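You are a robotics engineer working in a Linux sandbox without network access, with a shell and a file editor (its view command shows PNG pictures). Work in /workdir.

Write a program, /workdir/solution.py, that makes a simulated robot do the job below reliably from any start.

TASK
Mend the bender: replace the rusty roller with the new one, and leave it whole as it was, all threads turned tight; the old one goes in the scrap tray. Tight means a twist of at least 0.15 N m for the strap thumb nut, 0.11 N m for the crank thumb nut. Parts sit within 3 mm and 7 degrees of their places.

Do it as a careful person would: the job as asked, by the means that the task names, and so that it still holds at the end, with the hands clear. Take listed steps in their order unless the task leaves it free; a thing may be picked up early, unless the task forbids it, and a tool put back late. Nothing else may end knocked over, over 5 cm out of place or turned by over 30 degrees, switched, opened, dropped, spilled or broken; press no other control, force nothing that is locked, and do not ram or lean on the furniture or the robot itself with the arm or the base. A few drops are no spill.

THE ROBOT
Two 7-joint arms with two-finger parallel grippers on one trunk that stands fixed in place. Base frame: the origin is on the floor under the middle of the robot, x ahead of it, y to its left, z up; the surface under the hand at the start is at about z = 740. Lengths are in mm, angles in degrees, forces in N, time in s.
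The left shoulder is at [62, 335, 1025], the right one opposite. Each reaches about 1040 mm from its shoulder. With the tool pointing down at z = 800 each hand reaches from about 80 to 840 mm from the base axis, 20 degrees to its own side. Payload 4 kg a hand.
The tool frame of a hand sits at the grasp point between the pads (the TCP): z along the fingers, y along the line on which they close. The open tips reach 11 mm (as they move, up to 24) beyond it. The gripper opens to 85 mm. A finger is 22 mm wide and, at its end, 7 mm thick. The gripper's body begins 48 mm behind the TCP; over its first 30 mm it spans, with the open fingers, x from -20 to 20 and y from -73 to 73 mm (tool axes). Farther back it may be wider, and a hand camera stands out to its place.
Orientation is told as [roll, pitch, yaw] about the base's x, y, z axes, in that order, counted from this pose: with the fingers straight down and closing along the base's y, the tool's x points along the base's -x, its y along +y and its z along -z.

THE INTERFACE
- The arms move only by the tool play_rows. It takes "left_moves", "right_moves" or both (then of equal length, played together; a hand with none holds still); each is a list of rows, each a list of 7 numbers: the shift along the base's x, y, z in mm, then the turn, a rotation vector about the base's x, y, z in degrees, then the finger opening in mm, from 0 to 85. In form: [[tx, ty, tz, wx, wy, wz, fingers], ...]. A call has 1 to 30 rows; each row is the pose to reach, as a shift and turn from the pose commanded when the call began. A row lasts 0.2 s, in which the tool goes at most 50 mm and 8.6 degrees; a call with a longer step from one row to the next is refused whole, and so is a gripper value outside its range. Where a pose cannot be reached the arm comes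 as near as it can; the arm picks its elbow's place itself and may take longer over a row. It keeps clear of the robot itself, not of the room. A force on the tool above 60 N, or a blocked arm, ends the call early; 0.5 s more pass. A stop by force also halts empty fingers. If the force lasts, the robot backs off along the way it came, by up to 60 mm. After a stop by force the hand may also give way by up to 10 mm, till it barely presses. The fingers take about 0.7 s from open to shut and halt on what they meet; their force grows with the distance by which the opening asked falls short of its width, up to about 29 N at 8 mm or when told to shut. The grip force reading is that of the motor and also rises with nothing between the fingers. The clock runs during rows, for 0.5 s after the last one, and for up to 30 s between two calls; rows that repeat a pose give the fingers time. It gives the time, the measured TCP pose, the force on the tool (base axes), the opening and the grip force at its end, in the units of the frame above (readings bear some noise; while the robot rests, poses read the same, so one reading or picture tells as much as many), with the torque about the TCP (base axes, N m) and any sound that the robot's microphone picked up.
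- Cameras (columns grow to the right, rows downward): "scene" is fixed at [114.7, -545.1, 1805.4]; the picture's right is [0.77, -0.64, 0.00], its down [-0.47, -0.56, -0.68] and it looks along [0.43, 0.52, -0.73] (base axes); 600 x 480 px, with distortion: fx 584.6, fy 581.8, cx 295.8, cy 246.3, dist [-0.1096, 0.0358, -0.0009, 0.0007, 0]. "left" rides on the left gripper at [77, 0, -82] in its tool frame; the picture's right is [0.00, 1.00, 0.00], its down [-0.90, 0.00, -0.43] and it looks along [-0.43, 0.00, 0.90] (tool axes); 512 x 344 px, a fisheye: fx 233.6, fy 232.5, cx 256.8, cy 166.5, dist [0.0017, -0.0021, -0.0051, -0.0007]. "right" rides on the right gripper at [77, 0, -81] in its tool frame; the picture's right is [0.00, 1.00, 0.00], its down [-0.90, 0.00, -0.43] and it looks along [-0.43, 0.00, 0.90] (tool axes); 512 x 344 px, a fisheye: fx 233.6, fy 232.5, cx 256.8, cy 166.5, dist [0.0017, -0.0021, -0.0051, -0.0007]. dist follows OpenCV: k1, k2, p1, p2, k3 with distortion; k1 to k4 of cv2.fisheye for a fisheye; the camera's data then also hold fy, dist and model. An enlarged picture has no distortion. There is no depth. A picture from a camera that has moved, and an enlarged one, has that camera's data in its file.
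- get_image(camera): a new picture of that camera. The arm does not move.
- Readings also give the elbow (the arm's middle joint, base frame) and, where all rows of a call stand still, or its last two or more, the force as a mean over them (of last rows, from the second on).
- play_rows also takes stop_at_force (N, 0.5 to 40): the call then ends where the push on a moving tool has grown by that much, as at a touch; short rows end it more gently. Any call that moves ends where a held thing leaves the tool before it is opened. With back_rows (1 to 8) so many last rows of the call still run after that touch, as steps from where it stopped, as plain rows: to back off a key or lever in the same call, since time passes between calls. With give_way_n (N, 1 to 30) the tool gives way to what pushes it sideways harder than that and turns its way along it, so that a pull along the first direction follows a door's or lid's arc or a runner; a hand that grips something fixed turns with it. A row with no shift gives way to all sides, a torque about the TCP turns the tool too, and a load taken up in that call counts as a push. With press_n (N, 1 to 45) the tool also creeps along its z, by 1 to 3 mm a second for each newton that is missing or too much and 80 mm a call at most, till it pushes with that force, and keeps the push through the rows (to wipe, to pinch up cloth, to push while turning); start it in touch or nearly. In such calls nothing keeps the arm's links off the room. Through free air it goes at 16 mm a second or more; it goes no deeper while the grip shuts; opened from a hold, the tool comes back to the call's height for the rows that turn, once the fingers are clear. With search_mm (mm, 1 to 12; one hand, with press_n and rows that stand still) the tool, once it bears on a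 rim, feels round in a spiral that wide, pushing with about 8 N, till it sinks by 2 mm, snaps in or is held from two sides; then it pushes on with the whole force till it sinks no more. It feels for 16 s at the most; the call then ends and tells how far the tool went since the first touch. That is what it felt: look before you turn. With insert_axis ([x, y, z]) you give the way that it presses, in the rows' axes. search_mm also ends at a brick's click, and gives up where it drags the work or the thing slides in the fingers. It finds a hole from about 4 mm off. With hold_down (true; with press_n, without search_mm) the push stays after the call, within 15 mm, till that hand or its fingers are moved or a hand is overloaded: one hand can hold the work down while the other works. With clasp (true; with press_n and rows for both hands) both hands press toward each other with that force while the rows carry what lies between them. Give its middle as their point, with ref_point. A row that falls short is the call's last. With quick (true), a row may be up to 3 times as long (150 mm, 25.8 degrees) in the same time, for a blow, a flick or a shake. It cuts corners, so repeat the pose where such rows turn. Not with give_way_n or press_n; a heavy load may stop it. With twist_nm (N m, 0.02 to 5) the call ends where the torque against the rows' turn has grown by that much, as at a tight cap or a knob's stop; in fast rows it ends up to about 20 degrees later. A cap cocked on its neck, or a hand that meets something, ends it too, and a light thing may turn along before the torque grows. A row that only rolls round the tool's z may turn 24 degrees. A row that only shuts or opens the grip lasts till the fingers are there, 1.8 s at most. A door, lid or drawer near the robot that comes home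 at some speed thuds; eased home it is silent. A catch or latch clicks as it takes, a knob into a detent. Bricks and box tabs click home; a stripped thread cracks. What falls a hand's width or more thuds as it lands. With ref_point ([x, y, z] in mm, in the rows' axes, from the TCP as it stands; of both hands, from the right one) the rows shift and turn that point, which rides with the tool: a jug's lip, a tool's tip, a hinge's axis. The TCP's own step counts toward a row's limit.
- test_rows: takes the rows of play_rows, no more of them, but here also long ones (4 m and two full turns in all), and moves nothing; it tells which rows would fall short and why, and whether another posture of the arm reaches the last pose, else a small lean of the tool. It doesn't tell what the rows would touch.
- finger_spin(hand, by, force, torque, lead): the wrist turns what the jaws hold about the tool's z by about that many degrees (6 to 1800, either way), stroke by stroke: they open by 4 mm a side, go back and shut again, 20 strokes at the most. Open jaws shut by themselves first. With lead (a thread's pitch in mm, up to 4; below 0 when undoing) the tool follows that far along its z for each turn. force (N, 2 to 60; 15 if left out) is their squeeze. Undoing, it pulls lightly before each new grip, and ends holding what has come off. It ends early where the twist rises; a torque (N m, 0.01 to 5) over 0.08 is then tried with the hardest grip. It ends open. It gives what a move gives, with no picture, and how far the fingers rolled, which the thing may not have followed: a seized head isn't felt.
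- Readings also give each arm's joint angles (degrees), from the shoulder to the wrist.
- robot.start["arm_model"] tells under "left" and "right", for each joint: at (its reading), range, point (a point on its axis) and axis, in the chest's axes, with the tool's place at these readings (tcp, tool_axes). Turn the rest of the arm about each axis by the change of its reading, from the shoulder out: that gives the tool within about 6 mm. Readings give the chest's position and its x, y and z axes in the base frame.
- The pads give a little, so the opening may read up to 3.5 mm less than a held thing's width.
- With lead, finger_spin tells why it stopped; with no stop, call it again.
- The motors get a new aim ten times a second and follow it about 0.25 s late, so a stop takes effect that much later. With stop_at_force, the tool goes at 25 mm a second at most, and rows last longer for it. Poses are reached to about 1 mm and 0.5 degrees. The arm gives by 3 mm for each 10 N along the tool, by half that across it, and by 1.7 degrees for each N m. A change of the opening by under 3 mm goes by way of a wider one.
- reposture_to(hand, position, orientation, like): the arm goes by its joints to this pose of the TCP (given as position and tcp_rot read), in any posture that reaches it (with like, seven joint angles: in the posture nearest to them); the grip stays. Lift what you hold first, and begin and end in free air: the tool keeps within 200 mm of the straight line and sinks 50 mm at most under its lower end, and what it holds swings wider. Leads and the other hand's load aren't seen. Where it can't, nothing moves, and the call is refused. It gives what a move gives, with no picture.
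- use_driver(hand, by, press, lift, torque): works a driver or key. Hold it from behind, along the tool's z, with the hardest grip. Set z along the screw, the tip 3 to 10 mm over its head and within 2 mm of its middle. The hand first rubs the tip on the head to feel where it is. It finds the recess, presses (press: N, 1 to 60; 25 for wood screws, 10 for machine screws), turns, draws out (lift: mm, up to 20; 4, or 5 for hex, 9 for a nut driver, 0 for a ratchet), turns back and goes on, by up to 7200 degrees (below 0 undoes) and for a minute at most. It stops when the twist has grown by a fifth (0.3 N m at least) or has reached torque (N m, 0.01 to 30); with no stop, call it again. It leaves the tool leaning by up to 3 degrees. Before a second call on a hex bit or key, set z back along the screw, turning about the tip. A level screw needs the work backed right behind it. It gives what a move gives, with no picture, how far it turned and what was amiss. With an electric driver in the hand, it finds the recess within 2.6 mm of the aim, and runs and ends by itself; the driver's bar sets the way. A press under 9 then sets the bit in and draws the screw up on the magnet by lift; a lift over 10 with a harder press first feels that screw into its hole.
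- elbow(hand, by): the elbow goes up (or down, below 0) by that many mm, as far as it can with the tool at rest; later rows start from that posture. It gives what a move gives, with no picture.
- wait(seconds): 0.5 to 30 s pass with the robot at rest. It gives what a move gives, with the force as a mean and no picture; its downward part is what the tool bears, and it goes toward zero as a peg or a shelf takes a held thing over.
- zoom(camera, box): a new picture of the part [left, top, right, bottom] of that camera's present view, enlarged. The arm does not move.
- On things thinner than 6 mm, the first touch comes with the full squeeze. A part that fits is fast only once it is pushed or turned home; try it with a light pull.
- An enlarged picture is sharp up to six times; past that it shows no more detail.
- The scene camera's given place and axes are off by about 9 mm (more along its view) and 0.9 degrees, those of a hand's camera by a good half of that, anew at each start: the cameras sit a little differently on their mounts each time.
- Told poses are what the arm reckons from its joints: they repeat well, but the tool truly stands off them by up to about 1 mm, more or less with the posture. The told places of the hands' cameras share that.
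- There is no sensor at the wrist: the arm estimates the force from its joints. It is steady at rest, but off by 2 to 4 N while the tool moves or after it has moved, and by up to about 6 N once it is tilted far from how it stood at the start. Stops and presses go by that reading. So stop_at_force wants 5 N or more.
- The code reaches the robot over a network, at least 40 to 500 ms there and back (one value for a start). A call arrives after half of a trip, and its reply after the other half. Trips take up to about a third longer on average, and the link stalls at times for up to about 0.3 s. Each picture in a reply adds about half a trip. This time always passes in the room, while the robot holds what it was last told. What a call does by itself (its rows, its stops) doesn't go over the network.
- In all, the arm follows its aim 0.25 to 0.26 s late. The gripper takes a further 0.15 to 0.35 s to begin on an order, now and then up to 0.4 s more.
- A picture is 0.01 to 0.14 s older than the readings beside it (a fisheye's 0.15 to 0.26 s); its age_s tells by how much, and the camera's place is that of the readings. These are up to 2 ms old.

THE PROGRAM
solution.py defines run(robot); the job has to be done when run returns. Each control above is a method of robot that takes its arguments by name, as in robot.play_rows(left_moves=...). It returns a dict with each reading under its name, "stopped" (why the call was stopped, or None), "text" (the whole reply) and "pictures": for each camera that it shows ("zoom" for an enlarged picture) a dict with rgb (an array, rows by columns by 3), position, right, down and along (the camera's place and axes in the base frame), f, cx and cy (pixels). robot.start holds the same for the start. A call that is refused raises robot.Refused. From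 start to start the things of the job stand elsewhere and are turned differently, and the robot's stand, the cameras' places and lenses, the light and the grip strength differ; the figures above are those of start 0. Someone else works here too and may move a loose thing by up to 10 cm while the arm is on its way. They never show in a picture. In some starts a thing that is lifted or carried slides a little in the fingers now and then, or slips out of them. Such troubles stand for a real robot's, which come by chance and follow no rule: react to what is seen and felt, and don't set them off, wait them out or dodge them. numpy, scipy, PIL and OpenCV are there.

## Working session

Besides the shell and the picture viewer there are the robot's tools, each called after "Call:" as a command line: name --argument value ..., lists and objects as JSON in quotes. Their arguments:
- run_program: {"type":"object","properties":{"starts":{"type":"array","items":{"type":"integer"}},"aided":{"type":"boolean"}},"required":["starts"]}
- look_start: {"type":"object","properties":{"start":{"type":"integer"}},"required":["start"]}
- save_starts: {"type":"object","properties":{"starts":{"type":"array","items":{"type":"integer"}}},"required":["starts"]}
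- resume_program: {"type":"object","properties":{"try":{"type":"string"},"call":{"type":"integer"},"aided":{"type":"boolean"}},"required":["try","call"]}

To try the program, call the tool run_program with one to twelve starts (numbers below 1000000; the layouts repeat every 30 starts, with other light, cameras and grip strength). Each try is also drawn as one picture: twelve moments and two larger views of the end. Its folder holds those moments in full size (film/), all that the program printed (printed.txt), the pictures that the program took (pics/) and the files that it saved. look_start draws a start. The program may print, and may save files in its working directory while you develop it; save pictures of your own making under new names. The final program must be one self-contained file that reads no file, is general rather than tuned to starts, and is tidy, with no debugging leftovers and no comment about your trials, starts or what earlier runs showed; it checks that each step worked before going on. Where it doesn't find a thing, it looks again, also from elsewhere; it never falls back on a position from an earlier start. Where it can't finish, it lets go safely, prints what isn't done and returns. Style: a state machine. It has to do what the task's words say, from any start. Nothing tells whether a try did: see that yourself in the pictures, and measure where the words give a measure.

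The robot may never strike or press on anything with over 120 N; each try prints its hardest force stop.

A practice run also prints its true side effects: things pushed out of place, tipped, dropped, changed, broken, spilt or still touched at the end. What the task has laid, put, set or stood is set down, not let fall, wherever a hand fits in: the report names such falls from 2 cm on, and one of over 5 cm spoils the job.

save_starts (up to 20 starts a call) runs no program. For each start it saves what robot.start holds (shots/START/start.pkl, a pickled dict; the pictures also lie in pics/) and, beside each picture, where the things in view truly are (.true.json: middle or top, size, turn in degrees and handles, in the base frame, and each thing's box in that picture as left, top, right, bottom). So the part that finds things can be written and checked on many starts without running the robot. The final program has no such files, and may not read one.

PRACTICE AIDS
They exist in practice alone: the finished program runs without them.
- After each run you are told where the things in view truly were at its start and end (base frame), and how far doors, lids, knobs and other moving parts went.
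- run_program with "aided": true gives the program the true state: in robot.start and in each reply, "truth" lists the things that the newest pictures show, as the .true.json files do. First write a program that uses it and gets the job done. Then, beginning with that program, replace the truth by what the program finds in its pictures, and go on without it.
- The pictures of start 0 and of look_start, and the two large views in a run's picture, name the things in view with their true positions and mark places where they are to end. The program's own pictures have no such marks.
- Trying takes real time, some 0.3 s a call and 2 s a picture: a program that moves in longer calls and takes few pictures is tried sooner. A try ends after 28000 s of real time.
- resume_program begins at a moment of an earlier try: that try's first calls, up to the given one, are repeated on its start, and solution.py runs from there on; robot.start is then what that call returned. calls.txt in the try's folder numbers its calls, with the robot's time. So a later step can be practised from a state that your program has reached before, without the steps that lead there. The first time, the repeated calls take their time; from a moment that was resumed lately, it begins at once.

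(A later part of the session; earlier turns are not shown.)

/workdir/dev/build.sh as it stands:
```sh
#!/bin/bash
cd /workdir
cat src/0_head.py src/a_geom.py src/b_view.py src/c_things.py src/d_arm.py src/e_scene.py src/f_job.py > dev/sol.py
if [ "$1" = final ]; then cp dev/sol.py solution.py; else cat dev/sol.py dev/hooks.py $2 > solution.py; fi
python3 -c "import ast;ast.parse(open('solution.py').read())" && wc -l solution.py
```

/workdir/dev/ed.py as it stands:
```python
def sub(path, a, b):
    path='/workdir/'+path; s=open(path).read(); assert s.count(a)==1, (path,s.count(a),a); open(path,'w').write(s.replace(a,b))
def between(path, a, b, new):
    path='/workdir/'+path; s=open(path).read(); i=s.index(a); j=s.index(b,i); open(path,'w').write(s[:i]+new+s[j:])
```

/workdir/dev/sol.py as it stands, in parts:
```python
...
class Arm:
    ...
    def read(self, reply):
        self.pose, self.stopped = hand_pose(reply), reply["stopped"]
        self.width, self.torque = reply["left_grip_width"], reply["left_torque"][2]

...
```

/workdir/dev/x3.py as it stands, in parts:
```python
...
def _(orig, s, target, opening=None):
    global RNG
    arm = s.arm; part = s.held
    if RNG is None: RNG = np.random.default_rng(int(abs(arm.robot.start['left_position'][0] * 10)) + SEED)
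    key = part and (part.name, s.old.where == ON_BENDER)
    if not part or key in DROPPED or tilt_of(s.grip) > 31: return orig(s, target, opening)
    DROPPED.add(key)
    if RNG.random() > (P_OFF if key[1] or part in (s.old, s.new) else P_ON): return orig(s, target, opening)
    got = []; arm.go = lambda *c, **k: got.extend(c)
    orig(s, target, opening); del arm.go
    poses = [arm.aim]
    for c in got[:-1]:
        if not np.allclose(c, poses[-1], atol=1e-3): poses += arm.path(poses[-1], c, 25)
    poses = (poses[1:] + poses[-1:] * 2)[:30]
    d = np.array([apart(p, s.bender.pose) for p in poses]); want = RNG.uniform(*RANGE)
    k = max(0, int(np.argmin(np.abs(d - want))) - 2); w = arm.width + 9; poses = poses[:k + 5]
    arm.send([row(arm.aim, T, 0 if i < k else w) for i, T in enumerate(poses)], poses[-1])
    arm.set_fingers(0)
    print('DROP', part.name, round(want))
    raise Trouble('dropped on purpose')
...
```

```bash
cd /workdir; cut -c1-220 runs/023_start39/log.txt | head -30
```

```text
0s c0 probe bender
Mishap: the fingers met something above the right strap thumb nut.
1282s c57 get_clear right strap thumb nut
1288s c59 find_bender right strap thumb nut
    likely#0 [(0.58, '[450.0,166.0,740.0]', 0), (0.34, '[414.0,166.0,740.0]', 0), (0.3, '[414.0,166.0,740.0]', 0)]
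1293s c63 calibrate right strap thumb nut
    see#4 crank met 0.61 at [444.0,160.4,824.0] yaw -176.4 tilt 0 
    bender [445.3,160.0,740.0] -0.01 mount [-75.7,5.2,83.5] 
1312s c72 survey right strap thumb nut
    search scrap tray
    likely#6 [(0.91, '[480.0,-49.0,740.0]', 0), (0.89, '[480.0,-49.0,740.0]', 0), (0.47, '[483.0,-39.0,740.0]', 0)]
    make#8 x2 scrap tray met 0.98 at [479.8,-50.0,740.0] tilt 0 
    search new roller
    likely#9 [(0.14, '[659.0,349.0,740.0]', 0), (0.12, '[644.0,214.0,740.0]', 0), (0.11, '[641.0,136.0,740.0]', 0)]
    likely#10 [(0.29, '[586.0,-218.0,740.0]', 0), (0.17, '[587.0,-216.0,740.0]', 0), (0.12, '[645.0,133.0,740.0]', 0)]
    make#12 x2 new roller met 0.00 at [586.3,-218.0,740.0] tilt 0 
    likely#13 [(0.1, '[642.0,138.0,740.0]', 0), (0.05, '[475.0,70.0,760.0]', 0)]
    likely#14 []
    likely#15 [(0.08, '[644.0,230.0,740.0]', 0)]
    make#17 x2 new roller met 0.00 at [445.3,160.0,811.0] tilt 0 
Mishap: the new roller is not to be seen.
1389s c115 get_clear new roller
1392s c117 survey new roller
    search new roller
    likely#19 [(0.14, '[658.0,348.0,740.0]', 0), (0.12, '[642.0,214.0,740.0]', 0), (0.1, '[643.0,138.0,740.0]', 0)]
    likely#20 [(0.28, '[587.0,-218.0,740.0]', 0), (0.12, '[640.0,216.0,740.0]', 0), (0.11, '[639.0,133.0,740.0]', 0)]
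    make#22 x2 new roller met 0.00 at [587.3,-218.0,740.0] tilt 0 
    likely#23 [(0.12, '[648.0,364.0,740.0]', 0), (0.06, '[465.0,70.0,760.0]', 0)]
    likely#24 []
    likely#25 [(0.05, '[447.0,72.0,772.0]', 0)]
```

```bash
cd /workdir && sed -i 's/^SEED, P_OFF.*/SEED, P_OFF, P_ON, RANGE = 1, 0.3, 0.3, (10, 130)/' dev/x3.py && dev/build.sh dev dev/x3.py && cat > dev/rep2.sh <<'EOF'
#!/bin/bash
for d in $(ls -d /workdir/runs/$1_start* | sort -t t -k4 -n); do
  echo "== ${d##*/} $(grep -h '^END' $d/log.txt | cut -c1-60) $(grep -c 'mended' $d/log.txt) mended"
  grep 'DROP\|Mishap\|Trace\|Error\|leant\| drag \|make.*x2.*met 0.[5-9]\|make.*x2.*met 1' $d/log.txt | grep -v 'on purpose\|scrap tray met' | sed 's/ *make#[0-9]* x2/   /; s/ at \[[^]]*\]//; s/thumb //' | uniq -c | cut -c6-110 | head -${2:-22}
done
EOF
chmod +x dev/rep2.sh
```

```text
1701 solution.py
```

Call:
run_program --starts '[12,13,15,17,18,19,20,21,22,23,24,25]' --aided true

```text
start 12: the program ran to its end; ended at 359 s after 131 calls; force stops 0; side effects: none; picture: runs/025_start12/film.png
truly, at the start (base frame, mm): guide roller middle [513.0, 190.0, 780.0], turned -90.0 degrees; guide roller middle [513.0, 130.0, 780.0], turned -90.0 degrees; new roller middle [418.0, 244.0, 766.0], turned -50.0 degrees; top strap middle [546.0, 160.0, 798.0], turned -90.0 degrees; bender crank middle [516.0, 160.0, 843.0], turned 180.0 degrees; strap thumb nut middle [546.0, 218.0, 809.0], turned -90.0 degrees; strap thumb nut middle [546.0, 102.0, 809.0], turned -90.0 degrees; crank thumb nut middle [546.0, 160.0, 846.0], turned -90.0 degrees; rusty roller middle [546.0, 160.0, 798.0], turned -90.0 degrees; tray top [606.0, -93.0, 744.0], turned -60.0 degrees; scrap tray middle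 [606.0, -93.0, 755.0], turned -60.0 degrees
truly, at the end (base frame, mm): guide roller middle [513.0, 190.0, 780.0], turned -90.0 degrees; guide roller middle [513.0, 130.0, 780.0], turned -90.0 degrees; new roller middle [418.0, 244.0, 766.0], turned -50.0 degrees; top strap middle [546.0, 160.0, 798.0], turned -90.0 degrees; bender crank middle [412.0, -5.0, 759.0], turned -120.0 degrees; strap thumb nut middle [546.0, 218.0, 815.0], turned -11.0 degrees; strap thumb nut middle [546.0, 102.0, 809.0], turned -90.0 degrees; crank thumb nut middle [487.0, -21.0, 747.0], turned 144.0 degrees; rusty roller middle [546.0, 160.0, 798.0], turned -90.0 degrees; tray top [606.0, -93.0, 744.0], turned -60.0 degrees; leaflet middle [868.0, 130.0, 873.0], turned -97.0 degrees; scrap tray middle [606.0, -93.0, 755.0], turned -60.0 degrees
Not done: rusty roller, new roller, top strap, right strap thumb nut, left strap thumb nut, crank, crank thumb nut.
END t 359.3 calls 131 mishaps 10 elbow (465.1, 'c107') cpu 31

start 13: the program ran to its end; ended at 236 s after 100 calls; force stops 0; side effects: none; picture: runs/025_start13/film.png
truly, at the start (base frame, mm): guide roller middle [514.0, 140.0, 780.0], turned -90.0 degrees; guide roller middle [514.0, 80.0, 780.0], turned -90.0 degrees; new roller middle [644.0, 44.0, 766.0], turned -77.0 degrees; top strap middle [546.0, 110.0, 798.0], turned -90.0 degrees; bender crank middle [516.0, 110.0, 843.0], turned 180.0 degrees; strap thumb nut middle [546.0, 168.0, 809.0], turned -90.0 degrees; strap thumb nut middle [546.0, 52.0, 809.0], turned -90.0 degrees; crank thumb nut middle [546.0, 110.0, 846.0], turned -90.0 degrees; rusty roller middle [546.0, 110.0, 798.0], turned -90.0 degrees; tray top [651.0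, -108.0, 744.0], turned -89.0 degrees; scrap tray middle [651.0, -108.0, 755.0], turned -89.0 degrees
truly, at the end (base frame, mm): guide roller middle [514.0, 140.0, 780.0], turned -90.0 degrees; guide roller middle [514.0, 80.0, 780.0], turned -90.0 degrees; new roller middle [644.0, 44.0, 766.0], turned -77.0 degrees; top strap middle [546.0, 110.0, 798.0], turned -90.0 degrees; bender crank middle [516.0, 109.0, 842.0], turned -178.0 degrees; strap thumb nut middle [546.0, 168.0, 809.0], turned -90.0 degrees; strap thumb nut middle [546.0, 52.0, 809.0], turned -90.0 degrees; crank thumb nut middle [486.0, -85.0, 747.0], turned 140.0 degrees; rusty roller middle [546.0, 110.0, 798.0], turned -90.0 degrees; tray top [651.0, -108.0, 744.0], turned -89.0 degrees; scrap tray middle [651.0, -108.0, 755.0], turned -89.0 degrees; leaflet middle [885.0, 169.0, 873.0], turned -105.0 degrees
Not done: rusty roller, new roller, top strap, right strap thumb nut, left strap thumb nut, crank, crank thumb nut.
END t 235.5 calls 100 mishaps 10 elbow (410.1, 'c2') cpu 31

start 15: the program ran to its end; ended at 230 s after 96 calls; force stops 0; side effects: none; picture: runs/025_start15/film.png
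truly, at the start (base frame, mm): guide roller middle [513.0, 140.0, 780.0], turned -90.0 degrees; guide roller middle [513.0, 80.0, 780.0], turned -90.0 degrees; new roller middle [531.0, -77.0, 766.0], turned -145.0 degrees; top strap middle [546.0, 110.0, 798.0], turned -90.0 degrees; bender crank middle [516.0, 110.0, 843.0], turned 180.0 degrees; strap thumb nut middle [546.0, 168.0, 809.0], turned -90.0 degrees; strap thumb nut middle [546.0, 52.0, 809.0], turned -90.0 degrees; crank thumb nut middle [546.0, 110.0, 846.0], turned -90.0 degrees; rusty roller middle [546.0, 110.0, 798.0], turned -90.0 degrees; tray top [640.0, -61.0, 744.0], turned -88.0 degrees; scrap tray middle [640.0, -61.0, 755.0], turned -88.0 degrees; ukulele neck block middle [688.0, -290.0, 766.0], turned -90.0 degrees; leaflet middle [839.0, 228.0, 873.0], turned -98.0 degrees
truly, at the end (base frame, mm): guide roller middle [513.0, 140.0, 780.0], turned -90.0 degrees; guide roller middle [513.0, 80.0, 780.0], turned -90.0 degrees; new roller middle [531.0, -77.0, 766.0], turned -145.0 degrees; top strap middle [546.0, 110.0, 798.0], turned -90.0 degrees; bender crank middle [516.0, 109.0, 842.0], turned -177.0 degrees; strap thumb nut middle [546.0, 168.0, 809.0], turned -90.0 degrees; strap thumb nut middle [546.0, 52.0, 809.0], turned -90.0 degrees; crank thumb nut middle [442.0, -55.0, 747.0], turned 138.0 degrees; rusty roller middle [546.0, 110.0, 798.0], turned -90.0 degrees; tray top [640.0, -61.0, 744.0], turned -88.0 degrees; scrap tray middle [640.0, -61.0, 755.0], turned -88.0 degrees; leaflet middle [839.0, 228.0, 873.0], turned -98.0 degrees
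Not done: rusty roller, new roller, top strap, right strap thumb nut, left strap thumb nut, crank, crank thumb nut.
END t 230.1 calls 96 mishaps 10 elbow (386.0, 'c56') cpu 31

start 17: the program ran to its end; ended at 260 s after 96 calls; force stops 0; side effects: none; picture: runs/025_start17/film.png
truly, at the start (base frame, mm): guide roller middle [514.0, 140.0, 780.0], turned -90.0 degrees; guide roller middle [514.0, 80.0, 780.0], turned -90.0 degrees; new roller middle [512.0, -38.0, 766.0], turned 123.0 degrees; top strap middle [546.0, 110.0, 798.0], turned -90.0 degrees; bender crank middle [516.0, 110.0, 843.0], turned 180.0 degrees; strap thumb nut middle [546.0, 168.0, 809.0], turned -90.0 degrees; strap thumb nut middle [546.0, 52.0, 809.0], turned -90.0 degrees; crank thumb nut middle [546.0, 110.0, 846.0], turned -90.0 degrees; rusty roller middle [546.0, 110.0, 798.0], turned -90.0 degrees; tray top [652.0, 22.0, 744.0], turned -93.0 degrees; scrap tray middle [652.0, 22.0, 755.0], turned -93.0 degrees; ukulele neck block middle [688.0, -290.0, 766.0], turned -90.0 degrees
truly, at the end (base frame, mm): guide roller middle [514.0, 140.0, 780.0], turned -90.0 degrees; guide roller middle [514.0, 80.0, 780.0], turned -90.0 degrees; new roller middle [512.0, -38.0, 766.0], turned 123.0 degrees; top strap middle [546.0, 110.0, 798.0], turned -90.0 degrees; bender crank middle [516.0, 108.0, 842.0], turned -176.0 degrees; strap thumb nut middle [546.0, 168.0, 809.0], turned -90.0 degrees; strap thumb nut middle [546.0, 52.0, 809.0], turned -90.0 degrees; crank thumb nut middle [412.0, 50.0, 747.0], turned -171.0 degrees; rusty roller middle [546.0, 110.0, 798.0], turned -90.0 degrees; tray top [652.0, 22.0, 744.0], turned -93.0 degrees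; scrap tray middle [652.0, 22.0, 755.0], turned -93.0 degrees; leaflet middle [885.0, 163.0, 873.0], turned -107.0 degrees
Not done: rusty roller, new roller, top strap, right strap thumb nut, left strap thumb nut, crank, crank thumb nut.
END t 259.8 calls 96 mishaps 10 elbow (386.0, 'c58') cpu 29

start 18: the program ran to its end; ended at 208 s after 75 calls; force stops 0; side effects: none; picture: runs/025_start18/film.png
truly, at the start (base frame, mm): guide roller middle [613.0, 140.0, 780.0], turned -90.0 degrees; guide roller middle [613.0, 80.0, 780.0], turned -90.0 degrees; new roller middle [716.0, 113.0, 766.0], turned -10.0 degrees; top strap middle [646.0, 110.0, 798.0], turned -90.0 degrees; bender crank middle [616.0, 110.0, 843.0], turned 180.0 degrees; strap thumb nut middle [646.0, 168.0, 809.0], turned -90.0 degrees; strap thumb nut middle [646.0, 52.0, 809.0], turned -90.0 degrees; crank thumb nut middle [646.0, 110.0, 846.0], turned -90.0 degrees; rusty roller middle [646.0, 110.0, 798.0], turned -90.0 degrees; tray top [727.0, -97.0, 744.0], turned -89.0 degrees
truly, at the end (base frame, mm): guide roller middle [613.0, 140.0, 780.0], turned -90.0 degrees; guide roller middle [613.0, 80.0, 780.0], turned -90.0 degrees; new roller middle [716.0, 113.0, 766.0], turned -10.0 degrees; top strap middle [646.0, 110.0, 798.0], turned -90.0 degrees; bender crank middle [616.0, 109.0, 843.0], turned -177.0 degrees; strap thumb nut middle [646.0, 168.0, 809.0], turned -90.0 degrees; strap thumb nut middle [646.0, 52.0, 809.0], turned -90.0 degrees; crank thumb nut middle [646.0, 110.0, 853.0], turned -18.0 degrees; rusty roller middle [646.0, 110.0, 798.0], turned -90.0 degrees; tray top [727.0, -97.0, 744.0], turned -89.0 degrees; leaflet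 middle [908.0, 232.0, 873.0], turned -75.0 degrees; scrap tray middle [727.0, -97.0, 755.0], turned -89.0 degrees
Not done: rusty roller, new roller, top strap, right strap thumb nut, left strap thumb nut, crank, crank thumb nut.
END t 208.0 calls 75 mishaps 10 elbow (340.8, 'c47') cpu 28

start 19: the program ran to its end; ended at 198 s after 76 calls; force stops 0; side effects: none; picture: runs/025_start19/film.png
truly, at the start (base frame, mm): guide roller middle [464.0, 190.0, 780.0], turned -90.0 degrees; guide roller middle [464.0, 130.0, 780.0], turned -90.0 degrees; new roller middle [494.0, 6.0, 766.0], turned -59.0 degrees; top strap middle [496.0, 160.0, 798.0], turned -90.0 degrees; bender crank middle [466.0, 160.0, 843.0], turned 180.0 degrees; strap thumb nut middle [496.0, 218.0, 809.0], turned -90.0 degrees; strap thumb nut middle [496.0, 102.0, 809.0], turned -90.0 degrees; crank thumb nut middle [496.0, 160.0, 846.0], turned -90.0 degrees; rusty roller middle [496.0, 160.0, 798.0], turned -90.0 degrees; tray top [609.0, -42.0, 744.0], turned -78.0 degrees; scrap tray middle [609.0, -42.0, 755.0], turned -78.0 degrees; ukulele neck block middle [638.0, -240.0, 766.0], turned -90.0 degrees; bridge plate middle [718.0, -240.0, 751.0], turned -90.0 degrees; bridge plate rest middle [718.0, -240.0, 744.0], turned -90.0 degrees
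truly, at the end (base frame, mm): guide roller middle [464.0, 190.0, 780.0], turned -90.0 degrees; guide roller middle [464.0, 130.0, 780.0], turned -90.0 degrees; new roller middle [494.0, 6.0, 766.0], turned -59.0 degrees; top strap middle [496.0, 160.0, 798.0], turned -90.0 degrees; bender crank middle [466.0, 159.0, 843.0], turned -177.0 degrees; strap thumb nut middle [496.0, 218.0, 809.0], turned -90.0 degrees; strap thumb nut middle [496.0, 102.0, 809.0], turned -90.0 degrees; crank thumb nut middle [496.0, 160.0, 853.0], turned -18.0 degrees; rusty roller middle [496.0, 160.0, 798.0], turned -90.0 degrees; tray top [609.0, -42.0, 744.0], turned -78.0 degrees; scrap tray middle [609.0, -42.0, 755.0], turned -78.0 degrees; leaflet middle [854.0, 162.0, 873.0], turned -105.0 degrees
Not done: rusty roller, new roller, top strap, right strap thumb nut, left strap thumb nut, crank, crank thumb nut.
END t 198.1 calls 76 mishaps 10 elbow (444.0, 'c44') cpu 30

start 20: the program ran to its end; ended at 210 s after 76 calls; force stops 0; side effects: none; picture: runs/025_start20/film.png
truly, at the start (base frame, mm): guide roller middle [514.0, 140.0, 780.0], turned -90.0 degrees; guide roller middle [514.0, 80.0, 780.0], turned -90.0 degrees; new roller middle [469.0, 262.0, 766.0], turned 99.0 degrees; top strap middle [546.0, 110.0, 798.0], turned -90.0 degrees; bender crank middle [516.0, 110.0, 843.0], turned 180.0 degrees; strap thumb nut middle [546.0, 168.0, 809.0], turned -90.0 degrees; strap thumb nut middle [546.0, 52.0, 809.0], turned -90.0 degrees; crank thumb nut middle [546.0, 110.0, 846.0], turned -90.0 degrees; rusty roller middle [546.0, 110.0, 798.0], turned -90.0 degrees; tray top [613.0, -97.0, 744.0], turned -89.0 degrees; scrap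 tray middle [613.0, -97.0, 755.0], turned -89.0 degrees; ukulele neck block middle [688.0, -290.0, 766.0], turned -90.0 degrees
truly, at the end (base frame, mm): guide roller middle [514.0, 140.0, 780.0], turned -90.0 degrees; guide roller middle [514.0, 80.0, 780.0], turned -90.0 degrees; new roller middle [469.0, 262.0, 766.0], turned 99.0 degrees; top strap middle [546.0, 110.0, 798.0], turned -90.0 degrees; bender crank middle [516.0, 109.0, 843.0], turned -177.0 degrees; strap thumb nut middle [546.0, 168.0, 809.0], turned -90.0 degrees; strap thumb nut middle [546.0, 52.0, 809.0], turned -90.0 degrees; crank thumb nut middle [546.0, 110.0, 853.0], turned -21.0 degrees; rusty roller middle [546.0, 110.0, 798.0], turned -90.0 degrees; tray top [613.0, -97.0, 744.0], turned -89.0 degrees; scrap tray middle [613.0, -97.0, 755.0], turned -89.0 degrees; leaflet middle [928.0, 102.0, 873.0], turned -105.0 degrees
Not done: rusty roller, new roller, top strap, right strap thumb nut, left strap thumb nut, crank, crank thumb nut.
END t 209.9 calls 76 mishaps 10 elbow (386.9, 'c58') cpu 33

start 21: the program ran to its end; ended at 509 s after 188 calls; force stops 0; side effects: none; picture: runs/025_start21/film.png
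truly, at the start (base frame, mm): guide roller middle [614.0, 190.0, 780.0], turned -90.0 degrees; guide roller middle [614.0, 130.0, 780.0], turned -90.0 degrees; new roller middle [563.0, 350.0, 766.0], turned 165.0 degrees; top strap middle [646.0, 160.0, 798.0], turned -90.0 degrees; bender crank middle [616.0, 160.0, 843.0], turned 180.0 degrees; strap thumb nut middle [646.0, 218.0, 809.0], turned -90.0 degrees; strap thumb nut middle [646.0, 102.0, 809.0], turned -90.0 degrees; crank thumb nut middle [646.0, 160.0, 846.0], turned -90.0 degrees; rusty roller middle [646.0, 160.0, 798.0], turned -90.0 degrees; tray top [662.0, -27.0, 744.0], turned -96.0 degrees; scrap tray middle [662.0, -27.0, 755.0], turned -96.0 degrees
truly, at the end (base frame, mm): guide roller middle [614.0, 190.0, 780.0], turned -90.0 degrees; guide roller middle [614.0, 130.0, 780.0], turned -90.0 degrees; new roller middle [563.0, 350.0, 766.0], turned 165.0 degrees; top strap middle [646.0, 159.0, 798.0], turned -90.0 degrees; bender crank middle [527.0, -20.0, 759.0], turned -120.0 degrees; strap thumb nut middle [527.0, 295.0, 747.0], turned -136.0 degrees; strap thumb nut middle [661.0, 400.0, 747.0], turned -125.0 degrees; crank thumb nut middle [647.0, 326.0, 747.0], turned -177.0 degrees; rusty roller middle [646.0, 160.0, 798.0], turned -90.0 degrees; tray top [662.0, -27.0, 744.0], turned -96.0 degrees; scrap tray middle [662.0, -27.0, 755.0], turned -96.0 degrees; leaflet middle [922.0, 292.0, 873.0], turned -85.0 degrees
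Not done: rusty roller, new roller, top strap, right strap thumb nut, left strap thumb nut, crank, crank thumb nut.
END t 508.9 calls 188 mishaps 10 elbow (424.0, 'c101') cpu 31

start 22: the program ran to its end; ended at 204 s after 77 calls; force stops 0; side effects: none; picture: runs/025_start22/film.png
truly, at the start (base frame, mm): guide roller middle [464.0, 190.0, 780.0], turned -90.0 degrees; guide roller middle [464.0, 130.0, 780.0], turned -90.0 degrees; new roller middle [352.0, 180.0, 766.0], turned 96.0 degrees; top strap middle [496.0, 160.0, 798.0], turned -90.0 degrees; bender crank middle [466.0, 160.0, 843.0], turned 180.0 degrees; strap thumb nut middle [496.0, 218.0, 809.0], turned -90.0 degrees; strap thumb nut middle [496.0, 102.0, 809.0], turned -90.0 degrees; crank thumb nut middle [496.0, 160.0, 846.0], turned -90.0 degrees; rusty roller middle [496.0, 160.0, 798.0], turned -90.0 degrees; tray top [494.0, -70.0, 744.0], turned -109.0 degrees; scrap tray middle [494.0, -70.0, 755.0], turned -109.0 degrees; ukulele neck block middle [638.0, -240.0, 766.0], turned -90.0 degrees
truly, at the end (base frame, mm): guide roller middle [464.0, 190.0, 780.0], turned -90.0 degrees; guide roller middle [464.0, 130.0, 780.0], turned -90.0 degrees; new roller middle [352.0, 180.0, 766.0], turned 96.0 degrees; top strap middle [496.0, 160.0, 798.0], turned -90.0 degrees; bender crank middle [466.0, 159.0, 843.0], turned -177.0 degrees; strap thumb nut middle [496.0, 218.0, 809.0], turned -90.0 degrees; strap thumb nut middle [496.0, 102.0, 809.0], turned -90.0 degrees; crank thumb nut middle [496.0, 160.0, 853.0], turned -18.0 degrees; rusty roller middle [496.0, 160.0, 798.0], turned -90.0 degrees; tray top [494.0, -70.0, 744.0], turned -109.0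 degrees; scrap tray middle [494.0, -70.0, 755.0], turned -109.0 degrees; leaflet middle [846.0, 194.0, 873.0], turned -77.0 degrees
Not done: rusty roller, new roller, top strap, right strap thumb nut, left strap thumb nut, crank, crank thumb nut.
END t 204.0 calls 77 mishaps 10 elbow (442.9, 'c45') cpu 29

start 23: the program ran to its end; ended at 248 s after 96 calls; force stops 0; side effects: none; picture: runs/025_start23/film.png
truly, at the start (base frame, mm): guide roller middle [613.0, 240.0, 780.0], turned -90.0 degrees; guide roller middle [613.0, 180.0, 780.0], turned -90.0 degrees; new roller middle [733.0, 121.0, 766.0], turned 21.0 degrees; top strap middle [646.0, 210.0, 798.0], turned -90.0 degrees; bender crank middle [616.0, 210.0, 843.0], turned 180.0 degrees; strap thumb nut middle [646.0, 268.0, 809.0], turned -90.0 degrees; strap thumb nut middle [646.0, 152.0, 809.0], turned -90.0 degrees; crank thumb nut middle [646.0, 210.0, 846.0], turned -90.0 degrees; rusty roller middle [646.0, 210.0, 798.0], turned -90.0 degrees; tray top [644.0, -3.0, 744.0], turned -63.0 degrees; scrap tray middle [644.0, -3.0, 755.0], turned -63.0 degrees
truly, at the end (base frame, mm): guide roller middle [613.0, 240.0, 780.0], turned -90.0 degrees; guide roller middle [613.0, 180.0, 780.0], turned -90.0 degrees; new roller middle [733.0, 121.0, 766.0], turned 21.0 degrees; top strap middle [646.0, 210.0, 798.0], turned -90.0 degrees; bender crank middle [616.0, 209.0, 843.0], turned -177.0 degrees; strap thumb nut middle [646.0, 268.0, 809.0], turned -90.0 degrees; strap thumb nut middle [646.0, 152.0, 809.0], turned -90.0 degrees; crank thumb nut middle [511.0, 150.0, 747.0], turned 136.0 degrees; rusty roller middle [646.0, 210.0, 798.0], turned -90.0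 degrees; tray top [644.0, -3.0, 744.0], turned -63.0 degrees; scrap tray middle [644.0, -3.0, 755.0], turned -63.0 degrees; leaflet middle [962.0, 241.0, 873.0], turned -94.0 degrees
Not done: rusty roller, new roller, top strap, right strap thumb nut, left strap thumb nut, crank, crank thumb nut.
END t 247.7 calls 96 mishaps 10 elbow (457.0, 'c2') cpu 30

start 24: the program ran to its end; ended at 230 s after 77 calls; force stops 0; side effects: none; picture: runs/025_start24/film.png
truly, at the start (base frame, mm): guide roller middle [614.0, 240.0, 780.0], turned -90.0 degrees; guide roller middle [614.0, 180.0, 780.0], turned -90.0 degrees; new roller middle [820.0, 198.0, 766.0], turned 112.0 degrees; top strap middle [646.0, 210.0, 798.0], turned -90.0 degrees; bender crank middle [616.0, 210.0, 843.0], turned 180.0 degrees; strap thumb nut middle [646.0, 268.0, 809.0], turned -90.0 degrees; strap thumb nut middle [646.0, 152.0, 809.0], turned -90.0 degrees; crank thumb nut middle [646.0, 210.0, 846.0], turned -90.0 degrees; rusty roller middle [646.0, 210.0, 798.0], turned -90.0 degrees; tray top [723.0, 37.0, 744.0], turned -58.0 degrees; scrap tray middle [723.0, 37.0, 755.0], turned -58.0 degrees; ukulele neck block middle [788.0, -190.0, 766.0], turned -90.0 degrees
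truly, at the end (base frame, mm): guide roller middle [614.0, 240.0, 780.0], turned -90.0 degrees; guide roller middle [614.0, 180.0, 780.0], turned -90.0 degrees; new roller middle [820.0, 198.0, 766.0], turned 112.0 degrees; top strap middle [646.0, 210.0, 798.0], turned -90.0 degrees; bender crank middle [616.0, 209.0, 843.0], turned -177.0 degrees; strap thumb nut middle [646.0, 268.0, 809.0], turned -90.0 degrees; strap thumb nut middle [646.0, 152.0, 809.0], turned -90.0 degrees; crank thumb nut middle [646.0, 210.0, 853.0], turned 3.0 degrees; rusty roller middle [646.0, 210.0, 798.0], turned -90.0 degrees; tray top [723.0, 37.0, 744.0], turned -58.0 degrees; scrap tray middle [723.0, 37.0, 755.0], turned -58.0 degrees; leaflet middle [969.0, 234.0, 873.0], turned -89.0 degrees
Not done: rusty roller, new roller, top strap, right strap thumb nut, left strap thumb nut, crank, crank thumb nut.
END t 229.5 calls 77 mishaps 10 elbow (417.0, 'c49') cpu 28

start 25: the program ran to its end; ended at 340 s after 132 calls; force stops 0; side effects: none; picture: runs/025_start25/film.png
truly, at the start (base frame, mm): guide roller middle [414.0, 190.0, 780.0], turned -90.0 degrees; guide roller middle [414.0, 130.0, 780.0], turned -90.0 degrees; new roller middle [578.0, 137.0, 766.0], turned -75.0 degrees; top strap middle [446.0, 160.0, 798.0], turned -90.0 degrees; bender crank middle [416.0, 160.0, 843.0], turned 180.0 degrees; strap thumb nut middle [446.0, 218.0, 809.0], turned -90.0 degrees; strap thumb nut middle [446.0, 102.0, 809.0], turned -90.0 degrees; crank thumb nut middle [446.0, 160.0, 846.0], turned -90.0 degrees; rusty roller middle [446.0, 160.0, 798.0], turned -90.0 degrees; tray top [471.0, -42.0, 744.0], turned -109.0 degrees; scrap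 tray middle [471.0, -42.0, 755.0], turned -109.0 degrees; ukulele neck block middle [588.0, -240.0, 766.0], turned -90.0 degrees; bridge plate middle [668.0, -240.0, 751.0], turned -90.0 degrees; bridge plate rest middle [668.0, -240.0, 744.0], turned -90.0 degrees; leaflet middle [764.0, 170.0, 873.0], turned -102.0 degrees
truly, at the end (base frame, mm): guide roller middle [414.0, 190.0, 780.0], turned -90.0 degrees; guide roller middle [414.0, 130.0, 780.0], turned -90.0 degrees; new roller middle [578.0, 137.0, 766.0], turned -75.0 degrees; top strap middle [446.0, 160.0, 798.0], turned -90.0 degrees; bender crank middle [311.0, 175.0, 759.0], turned -120.0 degrees; strap thumb nut middle [446.0, 218.0, 815.0], turned -10.0 degrees; strap thumb nut middle [446.0, 102.0, 809.0], turned -90.0 degrees; crank thumb nut middle [341.0, -4.0, 747.0], turned 132.0 degrees; rusty roller middle [446.0, 160.0, 798.0], turned -90.0 degrees; tray top [471.0, -42.0, 744.0], turned -109.0 degrees; leaflet middle [764.0, 170.0, 873.0], turned -102.0 degrees; scrap tray middle [471.0, -42.0, 755.0], turned -109.0 degrees; ukulele neck block middle [588.0, -240.0, 766.0], turned -90.0 degrees
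Not done: rusty roller, new roller, top strap, right strap thumb nut, left strap thumb nut, crank, crank thumb nut.
END t 339.6 calls 132 mishaps 10 elbow (481.2, 'c114') cpu 31
```

```bash
cd /workdir; tail -28 runs/025_start18/log.txt | cut -c1-200; grep -h Mishap runs/025*/log.txt | sort | uniq -c | cut -c1-200
```

```text
Mishap: the arm fell short.
184s c62 get_clear crank thumb nut
186s c63 park crank thumb nut
Mishap: the arm fell short.
186s c63 get_clear crank thumb nut
187s c64 park crank thumb nut
Mishap: the arm fell short.
187s c64 get_clear crank thumb nut
188s c65 park crank thumb nut
Mishap: the arm fell short.
188s c65 get_clear crank thumb nut
190s c66 park crank thumb nut
Mishap: the arm fell short.
190s c66 get_clear crank thumb nut
191s c67 park crank thumb nut
Mishap: the arm fell short.
191s c67 get_clear crank thumb nut
192s c68 park crank thumb nut
Mishap: the arm fell short.
192s c68 get_clear crank thumb nut
194s c69 park crank thumb nut
Mishap: the arm fell short.
194s c69 get_clear crank thumb nut
195s c70 park crank thumb nut
Mishap: the arm fell short.
195s c70 give_up crank thumb nut
Not done: rusty roller, new roller, top strap, right strap thumb nut, left strap thumb nut, crank, crank thumb nut.
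END t 208.0 calls 75 mishaps 10 elbow (340.8, 'c47') cpu 28
    120 Mishap: the arm fell short.
```

```bash
cd /workdir && python3 - <<'EOF'
exec(open('dev/ed.py').read())
sub('dev/x3.py', "    orig(s, target, opening); del arm.go\n", "    try: orig(s, target, opening)\n    except Trouble: pass\n    del arm.go\n")
EOF
dev/build.sh dev dev/x3.py
```

```text
1703 solution.py
```

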